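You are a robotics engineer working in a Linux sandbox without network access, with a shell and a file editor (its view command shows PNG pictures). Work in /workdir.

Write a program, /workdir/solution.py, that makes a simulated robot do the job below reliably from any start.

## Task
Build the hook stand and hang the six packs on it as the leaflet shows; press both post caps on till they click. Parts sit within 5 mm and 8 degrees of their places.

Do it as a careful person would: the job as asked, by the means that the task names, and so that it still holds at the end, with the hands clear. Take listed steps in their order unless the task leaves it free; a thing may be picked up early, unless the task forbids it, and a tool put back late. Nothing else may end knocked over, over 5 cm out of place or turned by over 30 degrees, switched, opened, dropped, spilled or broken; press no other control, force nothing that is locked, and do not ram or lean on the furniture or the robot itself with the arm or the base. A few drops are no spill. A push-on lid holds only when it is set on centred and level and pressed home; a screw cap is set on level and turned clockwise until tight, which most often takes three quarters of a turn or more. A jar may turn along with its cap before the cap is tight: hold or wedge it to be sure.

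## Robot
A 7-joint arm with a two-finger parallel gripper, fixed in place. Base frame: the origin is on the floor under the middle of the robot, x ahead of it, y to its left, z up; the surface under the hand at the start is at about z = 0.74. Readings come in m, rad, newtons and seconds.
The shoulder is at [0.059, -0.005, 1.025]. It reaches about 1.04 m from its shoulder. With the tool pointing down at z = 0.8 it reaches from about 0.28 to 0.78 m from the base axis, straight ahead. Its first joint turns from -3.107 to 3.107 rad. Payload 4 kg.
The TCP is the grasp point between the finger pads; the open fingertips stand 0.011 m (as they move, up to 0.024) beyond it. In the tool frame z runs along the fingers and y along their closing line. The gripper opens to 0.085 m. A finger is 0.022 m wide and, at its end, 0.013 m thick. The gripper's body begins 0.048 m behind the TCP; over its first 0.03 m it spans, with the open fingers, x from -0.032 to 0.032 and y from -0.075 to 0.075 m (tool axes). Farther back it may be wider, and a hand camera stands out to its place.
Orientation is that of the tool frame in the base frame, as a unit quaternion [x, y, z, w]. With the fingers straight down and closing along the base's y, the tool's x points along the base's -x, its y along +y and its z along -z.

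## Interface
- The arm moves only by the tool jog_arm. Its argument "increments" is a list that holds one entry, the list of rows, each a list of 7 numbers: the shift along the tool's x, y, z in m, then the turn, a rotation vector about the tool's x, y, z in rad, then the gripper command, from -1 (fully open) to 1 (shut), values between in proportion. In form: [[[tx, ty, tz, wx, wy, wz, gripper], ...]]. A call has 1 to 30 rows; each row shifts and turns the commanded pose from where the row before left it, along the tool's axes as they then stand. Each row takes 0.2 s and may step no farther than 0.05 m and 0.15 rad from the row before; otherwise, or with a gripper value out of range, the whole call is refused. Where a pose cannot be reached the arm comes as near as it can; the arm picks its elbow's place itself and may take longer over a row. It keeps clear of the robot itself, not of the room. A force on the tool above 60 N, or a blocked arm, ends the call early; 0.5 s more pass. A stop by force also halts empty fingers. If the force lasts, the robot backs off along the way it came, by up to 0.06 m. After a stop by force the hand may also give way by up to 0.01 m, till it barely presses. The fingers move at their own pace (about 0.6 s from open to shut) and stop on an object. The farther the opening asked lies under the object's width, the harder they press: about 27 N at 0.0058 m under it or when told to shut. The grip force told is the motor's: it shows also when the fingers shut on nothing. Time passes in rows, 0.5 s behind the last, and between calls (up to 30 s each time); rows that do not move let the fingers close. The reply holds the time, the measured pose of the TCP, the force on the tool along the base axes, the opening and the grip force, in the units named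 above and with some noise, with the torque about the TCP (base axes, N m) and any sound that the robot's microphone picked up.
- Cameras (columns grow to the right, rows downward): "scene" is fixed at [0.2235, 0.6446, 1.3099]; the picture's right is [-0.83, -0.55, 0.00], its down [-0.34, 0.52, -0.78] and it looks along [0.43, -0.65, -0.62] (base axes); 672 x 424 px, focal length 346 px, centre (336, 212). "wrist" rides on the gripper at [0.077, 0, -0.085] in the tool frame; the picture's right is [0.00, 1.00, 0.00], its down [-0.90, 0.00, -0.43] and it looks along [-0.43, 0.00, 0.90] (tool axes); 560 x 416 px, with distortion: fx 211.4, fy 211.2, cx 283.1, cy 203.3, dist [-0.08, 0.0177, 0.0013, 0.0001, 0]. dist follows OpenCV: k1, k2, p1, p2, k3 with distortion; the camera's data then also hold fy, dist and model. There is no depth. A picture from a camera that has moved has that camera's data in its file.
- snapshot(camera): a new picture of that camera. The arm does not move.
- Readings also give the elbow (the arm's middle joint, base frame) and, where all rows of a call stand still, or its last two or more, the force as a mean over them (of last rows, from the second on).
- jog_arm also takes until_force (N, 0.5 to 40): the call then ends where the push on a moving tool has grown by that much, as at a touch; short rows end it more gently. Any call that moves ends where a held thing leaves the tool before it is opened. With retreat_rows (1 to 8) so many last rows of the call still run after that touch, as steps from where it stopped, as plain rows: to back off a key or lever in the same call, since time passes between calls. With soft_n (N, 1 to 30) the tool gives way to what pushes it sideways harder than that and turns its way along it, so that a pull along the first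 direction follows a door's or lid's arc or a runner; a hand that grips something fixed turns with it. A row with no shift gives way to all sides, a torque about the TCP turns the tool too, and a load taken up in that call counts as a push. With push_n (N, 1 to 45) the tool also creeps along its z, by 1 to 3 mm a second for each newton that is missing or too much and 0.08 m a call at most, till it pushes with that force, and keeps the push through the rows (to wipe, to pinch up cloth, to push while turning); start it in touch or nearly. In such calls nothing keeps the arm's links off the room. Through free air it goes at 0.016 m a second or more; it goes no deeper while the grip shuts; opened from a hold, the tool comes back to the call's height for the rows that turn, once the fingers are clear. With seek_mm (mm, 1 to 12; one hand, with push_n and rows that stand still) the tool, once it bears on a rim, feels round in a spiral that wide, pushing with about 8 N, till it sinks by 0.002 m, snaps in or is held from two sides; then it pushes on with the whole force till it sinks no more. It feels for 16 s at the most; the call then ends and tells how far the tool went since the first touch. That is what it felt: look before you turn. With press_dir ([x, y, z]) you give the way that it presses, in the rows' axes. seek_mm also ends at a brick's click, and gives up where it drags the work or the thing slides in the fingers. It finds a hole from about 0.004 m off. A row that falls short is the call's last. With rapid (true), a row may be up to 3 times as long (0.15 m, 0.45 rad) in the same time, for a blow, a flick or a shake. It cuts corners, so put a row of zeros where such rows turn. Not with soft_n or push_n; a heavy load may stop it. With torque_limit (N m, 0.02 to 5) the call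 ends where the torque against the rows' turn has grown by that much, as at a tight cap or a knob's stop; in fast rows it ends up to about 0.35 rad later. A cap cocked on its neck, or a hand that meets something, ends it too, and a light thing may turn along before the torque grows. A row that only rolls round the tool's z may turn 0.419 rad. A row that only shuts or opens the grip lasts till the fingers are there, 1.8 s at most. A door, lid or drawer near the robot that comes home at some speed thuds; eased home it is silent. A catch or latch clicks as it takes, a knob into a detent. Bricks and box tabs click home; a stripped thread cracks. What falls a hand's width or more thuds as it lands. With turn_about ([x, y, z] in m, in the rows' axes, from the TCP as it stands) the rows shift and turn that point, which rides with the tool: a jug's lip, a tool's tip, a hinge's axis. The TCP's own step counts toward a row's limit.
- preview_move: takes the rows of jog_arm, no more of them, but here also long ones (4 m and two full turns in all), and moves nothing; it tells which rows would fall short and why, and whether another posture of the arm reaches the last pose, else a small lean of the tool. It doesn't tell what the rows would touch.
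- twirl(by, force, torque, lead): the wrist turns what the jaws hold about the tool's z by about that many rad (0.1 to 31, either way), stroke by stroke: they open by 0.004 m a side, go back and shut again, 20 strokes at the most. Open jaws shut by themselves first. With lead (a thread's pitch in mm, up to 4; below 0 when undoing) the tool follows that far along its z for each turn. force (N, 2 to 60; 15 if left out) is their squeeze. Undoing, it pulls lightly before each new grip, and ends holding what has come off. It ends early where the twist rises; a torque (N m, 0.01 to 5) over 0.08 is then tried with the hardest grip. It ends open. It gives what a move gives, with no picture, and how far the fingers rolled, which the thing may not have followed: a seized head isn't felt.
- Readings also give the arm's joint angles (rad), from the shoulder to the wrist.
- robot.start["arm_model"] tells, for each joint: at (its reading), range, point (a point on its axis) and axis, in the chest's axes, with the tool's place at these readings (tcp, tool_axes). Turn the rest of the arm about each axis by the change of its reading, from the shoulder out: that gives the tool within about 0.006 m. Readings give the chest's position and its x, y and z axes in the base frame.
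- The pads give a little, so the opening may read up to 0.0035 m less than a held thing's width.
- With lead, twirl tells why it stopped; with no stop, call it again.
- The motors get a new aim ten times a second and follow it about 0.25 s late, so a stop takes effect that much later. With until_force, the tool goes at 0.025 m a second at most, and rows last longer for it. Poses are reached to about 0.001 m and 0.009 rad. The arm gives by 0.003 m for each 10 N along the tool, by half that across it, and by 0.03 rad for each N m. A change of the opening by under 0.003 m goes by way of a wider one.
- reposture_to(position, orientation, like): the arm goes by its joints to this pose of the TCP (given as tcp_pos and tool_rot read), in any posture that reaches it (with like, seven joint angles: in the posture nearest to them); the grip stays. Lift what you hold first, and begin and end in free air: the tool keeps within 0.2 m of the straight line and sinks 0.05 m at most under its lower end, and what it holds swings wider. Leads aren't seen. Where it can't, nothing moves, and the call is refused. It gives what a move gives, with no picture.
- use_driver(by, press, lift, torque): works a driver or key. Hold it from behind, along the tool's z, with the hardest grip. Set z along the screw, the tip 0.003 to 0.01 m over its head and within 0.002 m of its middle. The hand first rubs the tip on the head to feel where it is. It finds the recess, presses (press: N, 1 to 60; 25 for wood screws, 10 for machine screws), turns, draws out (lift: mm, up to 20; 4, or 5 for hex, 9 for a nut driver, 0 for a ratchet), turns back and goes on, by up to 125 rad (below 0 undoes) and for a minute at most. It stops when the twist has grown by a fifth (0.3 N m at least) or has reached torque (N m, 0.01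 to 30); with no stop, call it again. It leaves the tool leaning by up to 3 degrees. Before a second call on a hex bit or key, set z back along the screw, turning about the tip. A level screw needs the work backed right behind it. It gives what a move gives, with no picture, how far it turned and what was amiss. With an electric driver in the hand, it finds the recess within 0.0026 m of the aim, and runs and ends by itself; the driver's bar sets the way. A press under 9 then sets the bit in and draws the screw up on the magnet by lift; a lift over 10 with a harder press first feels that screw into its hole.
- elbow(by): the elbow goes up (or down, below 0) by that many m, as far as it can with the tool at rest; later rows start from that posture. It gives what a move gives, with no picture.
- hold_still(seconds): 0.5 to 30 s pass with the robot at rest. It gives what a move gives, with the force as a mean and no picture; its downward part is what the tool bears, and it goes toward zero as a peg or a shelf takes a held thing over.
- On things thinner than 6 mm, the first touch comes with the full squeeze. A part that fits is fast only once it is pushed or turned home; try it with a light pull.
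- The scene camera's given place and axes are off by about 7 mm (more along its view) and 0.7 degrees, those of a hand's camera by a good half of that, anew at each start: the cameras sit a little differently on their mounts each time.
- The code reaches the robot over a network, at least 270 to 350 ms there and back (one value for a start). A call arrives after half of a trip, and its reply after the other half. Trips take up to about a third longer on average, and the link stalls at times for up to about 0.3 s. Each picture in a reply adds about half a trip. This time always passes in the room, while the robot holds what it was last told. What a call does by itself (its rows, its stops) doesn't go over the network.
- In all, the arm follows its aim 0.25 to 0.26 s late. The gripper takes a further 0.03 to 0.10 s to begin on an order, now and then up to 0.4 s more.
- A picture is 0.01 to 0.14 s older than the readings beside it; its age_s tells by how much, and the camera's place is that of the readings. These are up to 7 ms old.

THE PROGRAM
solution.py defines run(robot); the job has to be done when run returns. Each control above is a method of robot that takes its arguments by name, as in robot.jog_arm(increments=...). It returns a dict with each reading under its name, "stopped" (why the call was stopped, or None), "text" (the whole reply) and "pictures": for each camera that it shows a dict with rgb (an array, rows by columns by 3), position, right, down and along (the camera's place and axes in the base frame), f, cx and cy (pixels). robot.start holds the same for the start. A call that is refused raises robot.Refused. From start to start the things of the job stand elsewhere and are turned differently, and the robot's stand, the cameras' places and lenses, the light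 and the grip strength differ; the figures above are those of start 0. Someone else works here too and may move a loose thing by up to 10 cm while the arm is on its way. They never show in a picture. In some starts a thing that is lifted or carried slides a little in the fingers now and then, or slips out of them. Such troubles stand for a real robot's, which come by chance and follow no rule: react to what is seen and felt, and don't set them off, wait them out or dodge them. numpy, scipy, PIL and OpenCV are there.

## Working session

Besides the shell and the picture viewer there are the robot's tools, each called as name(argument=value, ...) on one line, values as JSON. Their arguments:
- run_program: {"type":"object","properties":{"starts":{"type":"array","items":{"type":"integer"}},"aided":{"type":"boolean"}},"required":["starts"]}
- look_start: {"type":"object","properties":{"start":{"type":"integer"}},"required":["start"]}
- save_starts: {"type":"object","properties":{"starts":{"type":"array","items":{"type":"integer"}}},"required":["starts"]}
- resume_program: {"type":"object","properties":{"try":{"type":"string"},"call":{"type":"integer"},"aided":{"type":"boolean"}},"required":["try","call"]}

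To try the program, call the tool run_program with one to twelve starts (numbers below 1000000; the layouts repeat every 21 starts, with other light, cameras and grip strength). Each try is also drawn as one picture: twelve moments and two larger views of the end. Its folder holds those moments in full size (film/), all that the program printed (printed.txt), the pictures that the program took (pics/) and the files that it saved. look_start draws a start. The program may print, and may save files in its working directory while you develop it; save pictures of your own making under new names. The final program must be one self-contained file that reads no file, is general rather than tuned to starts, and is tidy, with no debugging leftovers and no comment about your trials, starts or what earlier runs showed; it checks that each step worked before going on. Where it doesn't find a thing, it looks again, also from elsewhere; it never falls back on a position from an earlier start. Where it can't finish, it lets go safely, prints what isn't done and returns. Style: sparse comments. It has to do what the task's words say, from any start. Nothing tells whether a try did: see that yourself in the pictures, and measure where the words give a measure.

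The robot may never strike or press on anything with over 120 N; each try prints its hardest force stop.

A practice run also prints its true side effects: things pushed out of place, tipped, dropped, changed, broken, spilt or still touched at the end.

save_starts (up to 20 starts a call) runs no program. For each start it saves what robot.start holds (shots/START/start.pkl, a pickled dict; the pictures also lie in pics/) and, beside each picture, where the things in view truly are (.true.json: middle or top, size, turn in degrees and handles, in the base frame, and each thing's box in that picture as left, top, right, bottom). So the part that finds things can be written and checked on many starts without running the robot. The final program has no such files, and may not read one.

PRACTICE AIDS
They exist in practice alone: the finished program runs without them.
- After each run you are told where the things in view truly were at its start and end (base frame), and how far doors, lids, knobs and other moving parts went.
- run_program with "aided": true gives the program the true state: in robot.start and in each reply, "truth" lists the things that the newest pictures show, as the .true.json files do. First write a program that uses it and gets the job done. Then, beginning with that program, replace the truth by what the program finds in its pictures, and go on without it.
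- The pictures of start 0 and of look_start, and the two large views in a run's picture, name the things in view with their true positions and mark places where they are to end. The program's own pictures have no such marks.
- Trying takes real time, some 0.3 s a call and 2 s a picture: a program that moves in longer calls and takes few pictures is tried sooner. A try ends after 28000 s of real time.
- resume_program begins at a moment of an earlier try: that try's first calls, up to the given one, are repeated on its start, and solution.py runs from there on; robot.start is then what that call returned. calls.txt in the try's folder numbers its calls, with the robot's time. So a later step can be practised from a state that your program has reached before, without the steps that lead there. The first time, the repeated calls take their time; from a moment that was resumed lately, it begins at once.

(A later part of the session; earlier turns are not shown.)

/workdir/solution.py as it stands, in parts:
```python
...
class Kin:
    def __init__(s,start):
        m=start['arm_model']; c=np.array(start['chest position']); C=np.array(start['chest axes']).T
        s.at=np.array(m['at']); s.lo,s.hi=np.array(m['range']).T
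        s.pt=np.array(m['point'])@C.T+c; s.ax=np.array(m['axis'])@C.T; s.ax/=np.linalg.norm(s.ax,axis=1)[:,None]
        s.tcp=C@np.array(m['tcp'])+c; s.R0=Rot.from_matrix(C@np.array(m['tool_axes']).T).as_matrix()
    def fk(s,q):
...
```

View /workdir/tmp/a.png

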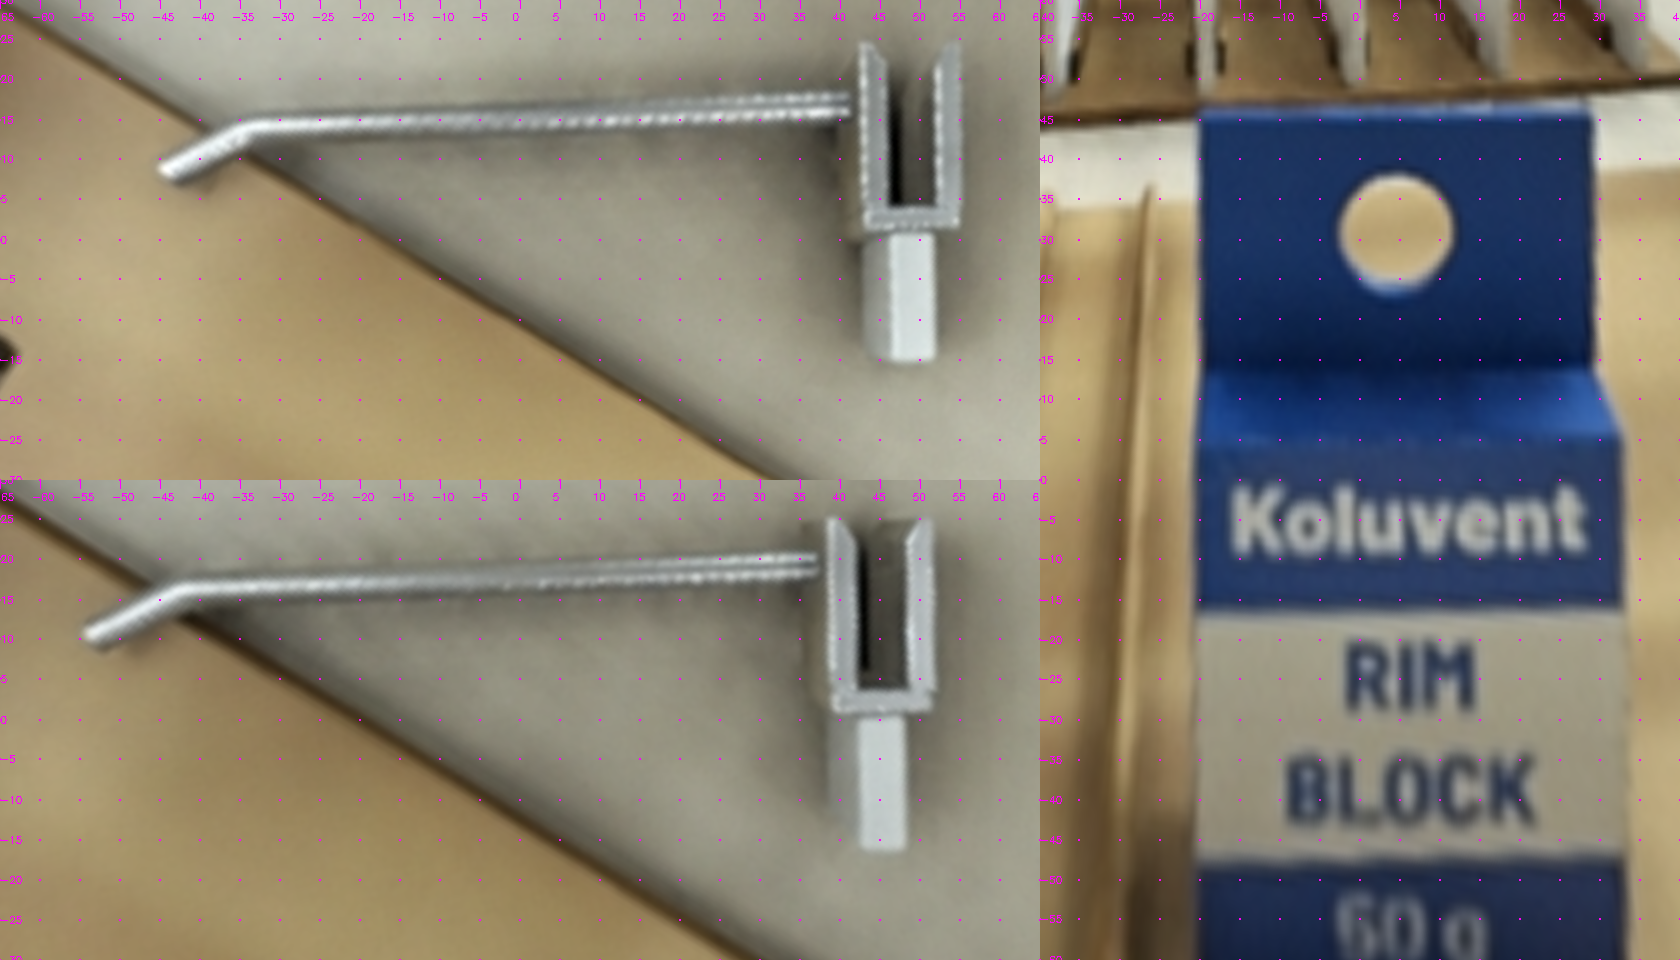

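View /workdir/tmp/b.png

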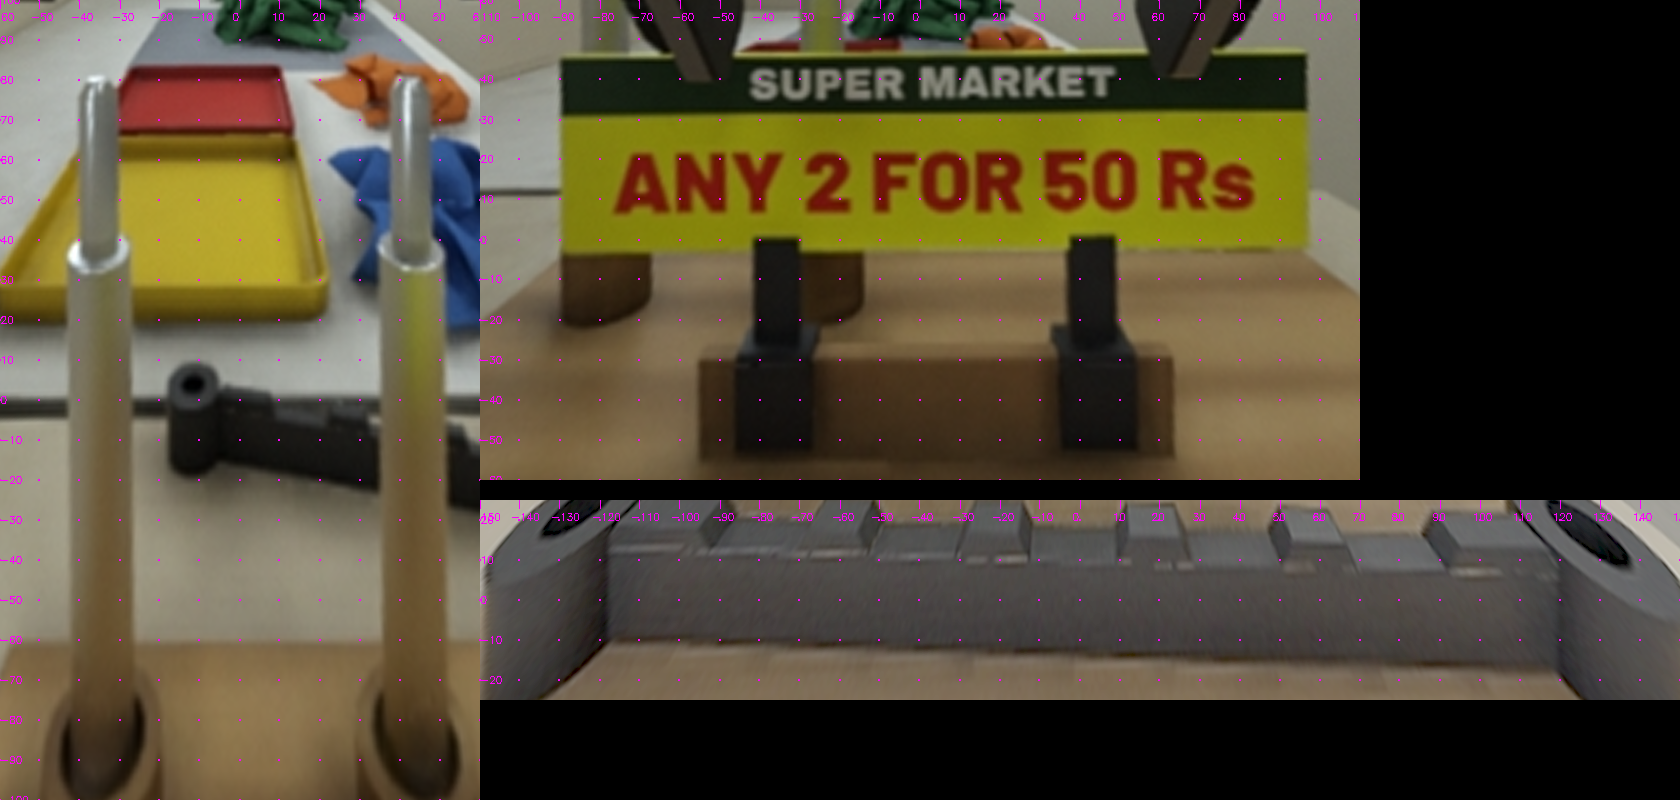

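```bash
cd /workdir
mkdir -p src; cat > src/a_geom.py <<'E'
"""Builds the hook stand and hangs the six packs on it as the leaflet shows."""
import itertools

import cv2
import numpy as np
from scipy import ndimage
from scipy.spatial import ConvexHull
from scipy.spatial.transform import Rotation

MM = 1e-3
DEG = np.pi / 180
X, Y, Z = np.eye(3)
TABLE = 0.74


# ---------------------------------------------------------------- poses

def unit(v):
    v = np.asarray(v, float)
    return v / np.maximum(np.linalg.norm(v, axis=-1, keepdims=True), 1e-12)


def pose(p=(0, 0, 0), R=np.eye(3)):
    p, R = np.asarray(p, float), np.asarray(R, float)
    T = np.zeros(np.broadcast_shapes(p.shape[:-1], R.shape[:-2]) + (4, 4))
    T[..., :3, :3], T[..., :3, 3], T[..., 3, 3] = R, p, 1
    return T


def turn(vector):
    return Rotation.from_rotvec(vector).as_matrix()


def rot(axis, angle):
    return pose(R=turn(np.multiply.outer(angle, axis)))


def at(x=0.0, y=0.0, z=0.0):
    """A shift given in millimetres."""
    return pose(np.array([x, y, z]) * MM)


def inv(T):
    R = np.swapaxes(T[..., :3, :3], -1, -2)
    return pose(-(R @ T[..., :3, 3:])[..., 0], R)


def apply(T, points):
    points = np.asarray(points, float)
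    if points.ndim == 1:
        return T[..., :3, :3] @ points + T[..., :3, 3]
    return points @ np.swapaxes(T[..., :3, :3], -1, -2) + T[..., None, :3, 3]


def shifted(T, d):
    return pose(d) @ T


def twist(T):
    return np.r_[T[:3, 3], Rotation.from_matrix(T[:3, :3]).as_rotvec()]


def untwist(x):
    return pose(x[..., :3], turn(x[..., 3:]))


def apart(A, B):
    x = twist(inv(A) @ B)
    return np.linalg.norm(x[:3]), np.linalg.norm(x[3:])


def heading(v):
    return np.arctan2(v[..., 1], v[..., 0])


def wrap(angle):
    return (angle + np.pi) % (2 * np.pi) - np.pi


def axes_from(z, x):
    z = unit(z)
    x = unit(x - z * (z @ x))
    return np.array([x, np.cross(z, x), z]).T


def between(A, B, n):
    """The n poses that lead evenly from A to B."""
    s = np.arange(1, n + 1)[:, None] / n
    x = twist(inv(A) @ B)
    return A @ untwist(s * x)

E
cat > src/d_kin.py <<'E'

# ---------------------------------------------------------------- kinematics

class Kinematics:
    def __init__(self, start):
        m = start['arm_model']
        chest = pose(start['chest position'], np.array(start['chest axes']).T)
        self.lo, self.hi = np.array(m['range']).T
        self.lo, self.hi = self.lo + 0.06, self.hi - 0.06
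        tool = chest @ pose(m['tcp'], Rotation.from_matrix(np.array(m['tool_axes']).T).as_matrix())
        self._set(apply(chest, m['point']), unit(np.array(m['axis']) @ chest[:3, :3].T), tool)
        tool, points, axes = self.forward(-np.array([m['at']]))
        self._set(points[0], axes[0], tool[0])
        height = self.points[:, 2]
        self.upper, self.fore, self.hand = height[3] - height[1], height[5] - height[3], tool[0, 2, 3] - height[5]
        self.shoulder = np.r_[self.points[0, :2], height[1]]

    def _set(self, points, axes, tool):
        self.points, self.axes, self.tool = points, axes, tool
        self.skew = np.array([np.cross(np.eye(3), a) for a in axes])

    def forward(self, q):
        R, t = np.tile(np.eye(3), (len(q), 1, 1)), np.zeros((len(q), 3))
        points, axes = [], []
        for K, p, a, angle in zip(self.skew, self.points, self.axes, q.T[:, :, None, None]):
            points.append(R @ p + t)
            axes.append(R @ a)
            R = R @ (np.eye(3) + np.sin(angle) * K + (1 - np.cos(angle)) * (K @ K))
            t = points[-1] - R @ p
        return pose(t, R) @ self.tool, np.stack(points, 1), np.stack(axes, 1)

    def guess(self, T, flip):
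        """Elbow-up angles of an arm without offsets; flip picks one of the wrist's two ways."""
        w = T[:, :3, 3] - self.hand * T[:, :3, 2] - self.shoulder
        far = np.linalg.norm(w, axis=1)
        bend = np.arccos(np.clip((far ** 2 - self.upper ** 2 - self.fore ** 2) / (2 * self.upper * self.fore), -0.8, 0.98))
        lift = np.arccos(w[:, 2] / far) - np.arctan2(self.fore * np.sin(bend), self.upper + self.fore * np.cos(bend))
        M = (inv(rot(Z, heading(w)) @ rot(Y, lift + bend)) @ T @ inv(self.tool))[:, :3, :3]
        a, b = heading(M[:, :, 2]), np.arccos(np.clip(M[:, 2, 2], -1, 1))
        c = np.arctan2(M[:, 2, 1], -M[:, 2, 0])
        if flip:
            a, b, c = wrap(a + np.pi), -b, wrap(c + np.pi)
        sign = np.sign(self.axes[:, 1] + self.axes[:, 2])
        return np.clip(np.c_[heading(w), lift, 0 * a, bend, a, b, c] * sign, self.lo, self.hi)

    def solve(self, T, q, rounds=16, relax=True):
        """Angles near q for the poses T, and whether each pose is reached."""
        mid, half = (self.hi + self.lo) / 2, (self.hi - self.lo) / 2
        for k in range(rounds + 1):
            now, points, axes = self.forward(q)
            spin = Rotation.from_matrix(T[:, :3, :3] @ np.swapaxes(now[:, :3, :3], 1, 2)).as_rotvec()
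            error = np.c_[T[:, :3, 3] - now[:, :3, 3], 0.3 * spin]
            if k == rounds:
                return q, np.linalg.norm(error, axis=1) < 1 * MM
            J = np.concatenate([np.cross(axes, now[:, None, :3, 3] - points), 0.3 * axes], 2)
            u = (q - mid) / half
            free = J * (1.02 - np.abs(u) ** 8)[:, :, None]
            back = free @ np.linalg.inv(np.swapaxes(J, 1, 2) @ free + 1e-4 * np.eye(6))
            ease = (-0.25 * u ** 9 - 0.05 * q * (np.arange(7) == 2)) * (relax and k < rounds - 5)
            step = ease + (back @ (error - (ease[:, None] @ J)[:, 0])[:, :, None])[:, :, 0]
            q = np.clip(q + step / np.maximum(1, np.abs(step).max(1, keepdims=True) / 0.35), self.lo, self.hi)

    def strain(self, q):
        """A cost that grows near the joints' ends, the stretched elbow and the straight wrist."""
        room = np.minimum(q - self.lo, self.hi - q)
        return (np.exp(-room / 0.15).sum(-1) + 1.5 * np.exp(-(q[..., 5] / 0.3) ** 2) + 0.3 * np.abs(q[..., 2])
                + 0.6 * (q[..., 5] < 0))

E
cat > tmp/survey.py <<'E'
import pickle
MOUNT=pose([0.077,0,-0.085],axes_from([-0.4311,0,0.9024],Y))
def run(robot):
    K=Kinematics(robot.start); log=open('log.txt','w'); S={'q':np.array(robot.start['joint angles'])}; data=[]
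    def tp(o): return pose(o['tcp_pos'],Rotation.from_quat(o['tool_rot']).as_matrix())
    def go(T,name):
        q,ok=K.solve(T[None],K.guess(T[None],False))
        if not ok[0]: print(name,'no ik',file=log); return
        try: o=robot.reposture_to(position=T[:3,3].tolist(),orientation=Rotation.from_matrix(T[:3,:3]).as_quat().tolist(),like=q[0].tolist())
        except robot.Refused as e: print(name,'refused',e,q.round(2),S['q'],file=log); return
        S['q']=np.array(o['joint angles']); s=robot.snapshot(camera='wrist')
        print(name,o['time_s'],q[0].round(2),S['q'].round(2),np.round(apart(T,tp(o)),4),o['stopped'],file=log)
        data.append(dict(name=name,pic=s['pictures']['wrist'],tool=tp(o),truth=s['truth'],opening=o['opening'],q=S['q'])); return o
    th={t['name']:t for t in robot.start['truth']}
    ty=th['header sign']['yaw']*DEG; b=np.array(th['hook stand base']['centre']); b[2]=TABLE
    def down(yaw,lean=0,side=0): return rot(Z,yaw)@rot(Y,np.pi-lean)@rot(X,side)
    for az in (-50,0,50): go(rot(Z,az*DEG)@pose([0.40,0,1.12])@down(0),'ring')
    F=pose(b)@rot(Z,ty)
    def aim(t,Rt,dist,off=0.0):
        C=Rt@MOUNT; d=C[:3,:3]@unit([0,off,1]); c=apply(F,t)-d*dist
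        return pose(c,C[:3,:3])@inv(MOUNT)
    for t,yaw,lean,side,dist in (((-.08,.47,0),0,0,0,.33),((-.08,.25,0),0,0,0,.33),((.12,.22,0),0,15,0,.33),((.10,.45,0),0,20,0,.34),
                                 ((0.03,.40,0),-150,-25,0,.33),((0,0,0),-180,-20,0,.33),((0,0,0),-90,0,0,.36),((0,0,0),0,15,0,.38),((0,0,0),45,0,-15,.38),
                                 ((-.08,-.25,0),0,0,0,.42),((.05,-.28,0),0,15,0,.46)):
        T=aim(t,rot(Z,ty)@down(yaw*DEG,lean*DEG,side*DEG),dist,-0.1)
        o=go(T,'view') or o
    pickle.dump(dict(data=data,truth=robot.start['truth'],start={k:v for k,v in robot.start.items()}),open('data.pkl','wb'))
    T0=tp(o)
    for row in ([0]*6,[0]*6,[0,0,-0.02,0,0,0],[0]*6,[0.02,0,0,0,0,0],[0]*6,[0.001,0,0,0,0,0],[0.0003,0,0,0,0,0],[0,0,0,0,0,0.1],[0]*6,[0,0,0,0.004,0,0],[0]*6):
        o=robot.jog_arm(increments=[[row+[-1]]]); print(row,(twist(inv(T0)@tp(o))*1000).round(1),o['time_s'],o['contact_force'],file=log)
    log.close()
E
cat src/a_geom.py src/d_kin.py tmp/survey.py > solution.py
python3 - <<'E'
import pickle,numpy as np,time
from solution import *
st=pickle.load(open('shots/0/start.pkl','rb')); K=Kinematics(st)
print(K.axes.round(2),K.points.round(3),K.tool.round(3),K.upper,K.fore,K.hand)
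rng=np.random.default_rng(0)
T=pose(rng.uniform([.3,-.3,.78],[.7,.5,1.0],(300,3)))@rot(Z,rng.uniform(-3,3,300))@rot(Y,np.pi+rng.uniform(-.6,.6,300))
t=time.time()
for f in (0,1):
    q,ok=K.solve(T,K.guess(T,f)); print(ok.mean(),time.time()-t)
E
```

```text
[[ 0.  0.  1.]
 [-0.  1.  0.]
 [-0. -0. -1.]
 [-0.  1. -0.]
 [-0. -0. -1.]
 [-0.  1. -0.]
 [-0. -0. -1.]] [[ 6.000e-02  0.000e+00  8.960e-01]
 [ 6.000e-02 -5.000e-03  1.025e+00]
 [ 6.000e-02 -1.200e-02  1.235e+00]
 [ 6.000e-02 -5.000e-03  1.445e+00]
 [ 6.000e-02  1.000e-03  1.654e+00]
 [ 6.000e-02  1.000e-03  1.760e+00]
 [ 6.000e-02  1.000e-03  1.927e+00]] [[-1.000e+00  0.000e+00  0.000e+00  6.000e-02]
 [-0.000e+00 -1.000e+00  0.000e+00  1.000e-03]
 [ 0.000e+00  0.000e+00  1.000e+00  2.069e+00]
 [ 0.000e+00  0.000e+00  0.000e+00  1.000e+00]] 0.4207160725737984 0.31432290411747243 0.3095004682663034
0.9166666666666666 0.1335771083831787
0.8866666666666667 0.26842188835144043
```

run_program(starts=[3,15,7], aided=true)

```text
start 3: the program ran to its end; ended at 109 s after 40 calls; force stops 0; side effects: none; picture: runs/006_start3/film.png
truly, at the start (base frame, m): hook stand base middle [0.412, 0.436, 0.763], turned -41.0 degrees; notched bar middle [0.742, 0.158, 0.755], turned 47.0 degrees; stand post middle [0.638, 0.175, 0.845], turned -45.0 degrees; stand post middle [0.694, 0.232, 0.845], turned -45.0 degrees; display hook middle [0.276, 0.799, 0.758], turned 68.0 degrees; rim block pack middle [0.317, 0.66, 0.797], turned 131.0 degrees; rim block pack middle [0.123, 0.603, 0.797], turned 136.0 degrees; display hook middle [0.18, 0.651, 0.766], turned -141.0 degrees; drain powder pack middle [0.291, 0.301, 0.789], turned 31.0 degrees; drain powder pack middle [0.198, 0.545, 0.797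], turned -32.0 degrees; display hook middle [0.24, 0.367, 0.758], turned 35.0 degrees; camphor tablet pack middle [0.033, 0.675, 0.794], turned 143.0 degrees; camphor tablet pack middle [0.301, 0.526, 0.759], turned -148.0 degrees; header sign middle [0.562, 0.194, 0.801], turned 45.0 degrees; post cap middle [0.429, 0.076, 0.75], turned 11.0 degrees; post cap middle [0.383, 0.298, 0.75], turned 37.0 degrees
truly, at the end (base frame, m): hook stand base middle [0.412, 0.436, 0.763], turned -41.0 degrees; notched bar middle [0.742, 0.158, 0.755], turned 47.0 degrees; stand post middle [0.638, 0.175, 0.845], turned -45.0 degrees; stand post middle [0.694, 0.232, 0.845], turned -45.0 degrees; display hook middle [0.276, 0.799, 0.758], turned 68.0 degrees; rim block pack middle [0.317, 0.66, 0.797], turned 131.0 degrees; rim block pack middle [0.123, 0.603, 0.797], turned 136.0 degrees; display hook middle [0.18, 0.651, 0.766], turned -141.0 degrees; drain powder pack middle [0.291, 0.301, 0.789], turned 31.0 degrees; drain powder pack middle [0.198, 0.545, 0.797], turned -32.0 degrees; display hook middle [0.24, 0.367, 0.758], turned 35.0 degrees; camphor tablet pack middle [0.033, 0.675, 0.794], turned 143.0 degrees; camphor tablet pack middle [0.301, 0.526, 0.759], turned -148.0 degrees; header sign middle [0.562, 0.194, 0.801], turned 45.0 degrees; post cap middle [0.429, 0.076, 0.75], turned 11.0 degrees; post cap middle [0.383, 0.298, 0.75], turned 37.0 degrees

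start 15: the program crashed; ended at 39 s after 6 calls; force stops 0; side effects: none; picture: runs/006_start15/film.png
truly, at the start (base frame, m): hook stand base middle [0.615, 0.187, 0.763], turned -98.0 degrees; notched bar middle [0.385, -0.034, 0.763], turned 101.0 degrees; stand post middle [0.575, -0.177, 0.845], turned -90.0 degrees; stand post middle [0.655, -0.177, 0.845], turned -90.0 degrees; display hook middle [0.749, 0.467, 0.758], turned 173.0 degrees; rim block pack middle [0.543, 0.424, 0.797], turned -157.0 degrees; rim block pack middle [0.439, 0.637, 0.779], turned -25.0 degrees; display hook middle [0.777, 0.567, 0.758], turned 55.0 degrees; drain powder pack middle [0.477, 0.171, 0.789], turned 6.0 degrees; drain powder pack middle [0.319, 0.431, 0.75], turned 31.0 degrees; display hook middle [0.582, 0.545, 0.766], turned 105.0 degrees; camphor tablet pack middle [0.613, 0.394, 0.797], turned -67.0 degrees; camphor tablet pack middle [0.437, 0.26, 0.789], turned -93.0 degrees; header sign middle [0.535, -0.11, 0.801], turned 0.0 degrees; post cap middle [0.715, -0.128, 0.75], turned 146.0 degrees; post cap middle [0.531, -0.184, 0.758], turned -92.0 degrees
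truly, at the end (base frame, m): hook stand base middle [0.615, 0.187, 0.763], turned -98.0 degrees; notched bar middle [0.385, -0.034, 0.763], turned 101.0 degrees; stand post middle [0.575, -0.177, 0.845], turned -90.0 degrees; stand post middle [0.655, -0.177, 0.845], turned -90.0 degrees; display hook middle [0.749, 0.467, 0.758], turned 173.0 degrees; rim block pack middle [0.543, 0.424, 0.797], turned -157.0 degrees; rim block pack middle [0.439, 0.637, 0.779], turned -25.0 degrees; display hook middle [0.777, 0.567, 0.758], turned 55.0 degrees; drain powder pack middle [0.477, 0.171, 0.789], turned 6.0 degrees; drain powder pack middle [0.319, 0.431, 0.75], turned 31.0 degrees; display hook middle [0.582, 0.545, 0.766], turned 105.0 degrees; camphor tablet pack middle [0.613, 0.394, 0.797], turned -67.0 degrees; camphor tablet pack middle [0.437, 0.26, 0.789], turned -93.0 degrees; header sign middle [0.535, -0.11, 0.801], turned 0.0 degrees; post cap middle [0.715, -0.128, 0.75], turned 146.0 degrees; post cap middle [0.531, -0.184, 0.758], turned -92.0 degrees
Traceback (most recent call last):
  File "solution.py", line 185, in run
    o=go(T,'view') or o
                      ^
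UnboundLocalError: cannot access local variable 'o' where it is not associated with a value

start 7: the program ran to its end; ended at 95 s after 40 calls; force stops 0; side effects: none; picture: runs/006_start7/film.png
truly, at the start (base frame, m): hook stand base middle [0.388, -0.265, 0.763], turned -133.0 degrees; notched bar middle [0.205, -0.41, 0.763], turned -45.0 degrees; stand post middle [0.14, -0.532, 0.845], turned -135.0 degrees; stand post middle [0.197, -0.588, 0.845], turned -135.0 degrees; display hook middle [0.547, -0.069, 0.766], turned 124.0 degrees; rim block pack middle [0.323, -0.03, 0.789], turned 89.0 degrees; rim block pack middle [0.478, 0.129, 0.789], turned 6.0 degrees; display hook middle [0.769, -0.096, 0.758], turned -39.0 degrees; drain powder pack middle [0.17, -0.183, 0.789], turned 118.0 degrees; drain powder pack middle [0.578, 0.17, 0.789], turned 110.0 degrees; display hook middle [0.599, -0.126, 0.766], turned 114.0 degrees; camphor tablet pack middle [0.339, -0.109, 0.789], turned 50.0 degrees; camphor tablet pack middle [0.58, -0.254, 0.793], turned 63.0 degrees; header sign middle [0.159, -0.456, 0.801], turned -45.0 degrees; post cap middle [-0.029, -0.442, 0.75], turned 86.0 degrees; post cap middle [0.133, -0.241, 0.75], turned 71.0 degrees
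truly, at the end (base frame, m): hook stand base middle [0.388, -0.265, 0.763], turned -133.0 degrees; notched bar middle [0.205, -0.41, 0.763], turned -45.0 degrees; stand post middle [0.14, -0.532, 0.845], turned -135.0 degrees; stand post middle [0.197, -0.588, 0.845], turned -135.0 degrees; display hook middle [0.547, -0.069, 0.766], turned 124.0 degrees; rim block pack middle [0.323, -0.03, 0.789], turned 89.0 degrees; rim block pack middle [0.478, 0.129, 0.789], turned 6.0 degrees; display hook middle [0.769, -0.096, 0.758], turned -39.0 degrees; drain powder pack middle [0.17, -0.183, 0.789], turned 118.0 degrees; drain powder pack middle [0.578, 0.17, 0.789], turned 110.0 degrees; display hook middle [0.599, -0.126, 0.766], turned 114.0 degrees; camphor tablet pack middle [0.339, -0.109, 0.789], turned 50.0 degrees; camphor tablet pack middle [0.58, -0.254, 0.793], turned 63.0 degrees; header sign middle [0.159, -0.456, 0.801], turned -45.0 degrees; post cap middle [-0.029, -0.442, 0.75], turned 86.0 degrees; post cap middle [0.133, -0.241, 0.75], turned 71.0 degrees
```

```bash
cd /workdir; ls runs runs/*start15; cat runs/*start15/log.txt; grep -h -E "no ik|refused" runs/*start{3,7}/log.txt
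```

```text
runs:
003_start0
004_start21
005_start14
006_start15
006_start3
006_start7

runs/006_start15:
calls.txt
film
film.png
log.txt
pics
printed.txt
solution.py
ring 16.2 [-0.17  0.16  1.    1.52 -0.13  1.54 -2.84] [-0.17  0.16  1.    1.51 -0.13  1.54 -2.84] [0.0005 0.0048] None
ring 21.4 [ 1.25  0.36  1.75  1.59 -0.36  1.62 -2.65] [ 1.26  0.37  1.77  1.59 -0.37  1.62 -2.64] [0.0002 0.0075] None
ring 38.5 [ 0.17  0.25 -1.07  1.47  0.22  1.55  2.78] [ 0.19  0.24 -1.04  1.47  0.21  1.55  2.79] [0.0005 0.003 ] None
view no ik
```

```bash
cd /workdir; cat runs/006_start7/log.txt | cut -c1-170; python3 - <<'E'
import pickle,cv2,numpy as np
d=pickle.load(open('runs/006_start7/data.pkl','rb'))
seen={}
for r in ('006_start7','006_start3'):
  for x in pickle.load(open(f'runs/{r}/data.pkl','rb'))['data']:
    for t in x['truth']:
        if t['name'] not in seen: seen[t['name']]=1; print(r,t) if not any(k in t['name'] for k in('cap','sign','bar','hook','powder','rim b','camph','stand post')) or 'leaf' in t['name'] else 0
ims=[cv2.resize(x['pic']['rgb'][:,:,::-1],None,fx=.6,fy=.6,interpolation=cv2.INTER_AREA) for x in d['data']]
while len(ims)%5: ims.append(ims[0]*0)
cv2.imwrite('tmp/a.png',np.vstack([np.hstack(ims[i:i+5]) for i in range(0,len(ims),5)]))
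E
```

```text
ring 2.5 [-0.17  0.16  1.    1.52 -0.13  1.54 -2.85] [-0.14  0.16  1.04  1.52 -0.14  1.55 -2.83] [0.0002 0.0046] None
ring 19.8 [-1.09  0.41 -1.59  1.53  0.41  1.61  2.66] [-1.09  0.43 -1.61  1.53  0.43  1.62  2.64] [0.0002 0.006 ] None
ring 24.5 [ 0.17  0.25 -1.06  1.47  0.22  1.55  2.79] [ 0.16  0.26 -1.09  1.46  0.23  1.56  2.77] [0.0004 0.0046] None
view 28.6 [ 0.24  0.76 -0.02  0.99  0.02  1.39  2.1 ] [ 0.22  0.76 -0.06  0.99  0.04  1.4   2.09] [0.0006 0.004 ] None
view 32.0 [-0.07  0.35 -0.07  1.7   0.03  1.09  2.35] [-0.08  0.35 -0.08  1.7   0.03  1.09  2.35] [0.0007 0.0021] None
view 34.2 [-0.22  0.45 -0.09  1.65  0.26  0.85  2.35] [-0.24  0.45 -0.11  1.64  0.27  0.86  2.35] [0.0005 0.0062] None
view 37.1 [ 0.24  0.73 -0.01  1.17  0.35  1.08  1.97] [ 0.22  0.73 -0.04  1.17  0.37  1.09  1.96] [0.0002 0.0048] None
view 45.9 [ 0.1   0.44 -0.    1.69  0.26  0.62 -0.55] [ 0.12  0.44  0.02  1.69  0.25  0.61 -0.54] [0.0006 0.0053] None
view 49.3 [-0.63  0.05 -0.    2.17  0.1   0.58 -0.23] [-0.51  0.05  0.13  2.17  0.08  0.57 -0.22] [0.0003 0.0036] None
view 55.4 [-0.58  0.33  0.    1.63 -0.    1.18  1.36] [-0.6   0.33 -0.03  1.63  0.01  1.18  1.35] [0.0006 0.0021] None
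view 61.0 [-0.06 -0.15  0.46  2.22  0.19  0.82  2.77] [-0.05 -0.16  0.48  2.22  0.18  0.82  2.77] [0.0004 0.0061] None
view 76.6 [-0.97  0.49  0.02  1.38 -0.15  1.49 -2.12] [-0.95  0.49  0.07  1.39 -0.17  1.49 -2.1 ] [0.0002 0.0055] None
view 79.3 [-1.4   0.09  0.04  1.75 -0.    1.3  -2.49] [-1.29  0.09  0.16  1.75 -0.02  1.3  -2.48] [0.0005 0.0051] None
view 81.7 [-1.59  0.05  0.01  1.81 -0.21  1.11 -2.24] [-1.39  0.05  0.23  1.81 -0.23  1.12 -2.22] [0.0003 0.0069] None
[0, 0, 0, 0, 0, 0] [ 0.1 -0.2  0.5  0.   0.   0. ] 83.2 [0.9, 0.4, 0.2]
[0, 0, 0, 0, 0, 0] [ 0.1 -0.2  0.5  0.   0.   0. ] 84.4 [0.0, -0.4, 0.1]
[0, 0, -0.02, 0, 0, 0] [  0.1   0.1 -20.    1.8  -0.8  -0.2] 85.5 [0.9, 0.3, -0.5]
[0, 0, 0, 0, 0, 0] [  0.2   0.2 -19.5   0.    0.    0. ] 86.5 [0.8, 0.3, 0.2]
[0.02, 0, 0, 0, 0, 0] [ 20.3   0.7 -19.7   1.2  -2.8   0.6] 87.6 [-0.4, 0.3, -0.1]
[0, 0, 0, 0, 0, 0] [ 20.    0.5 -19.6   0.    0.    0. ] 88.6 [0.1, -0.1, -0.1]
[0.001, 0, 0, 0, 0, 0] [ 21.1   0.7 -19.8   0.    0.    0. ] 89.6 [-0.5, 0.4, 0.3]
[0.0003, 0, 0, 0, 0, 0] [ 21.    0.8 -19.7   0.    0.    0. ] 90.7 [0.4, 0.5, -0.2]
[0, 0, 0, 0, 0, 0.1] [ 20.8   0.6 -19.6   6.2  -8.5 105.6] 91.7 [0.4, 0.1, -0.6]
[0, 0, 0, 0, 0, 0] [ 20.9   0.7 -19.6   4.9  -6.  104. ] 92.7 [0.1, -0.5, -0.6]
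[0, 0, 0, 0.004, 0, 0] [ 21.1   0.6 -19.7  13.7  -5.1 102. ] 93.8 [0.0, -1.4, -1.2]
[0, 0, 0, 0, 0, 0] [ 21.1   0.2 -19.4  13.7  -5.1 102. ] 94.8 [-0.1, -0.4, -0.1]
```

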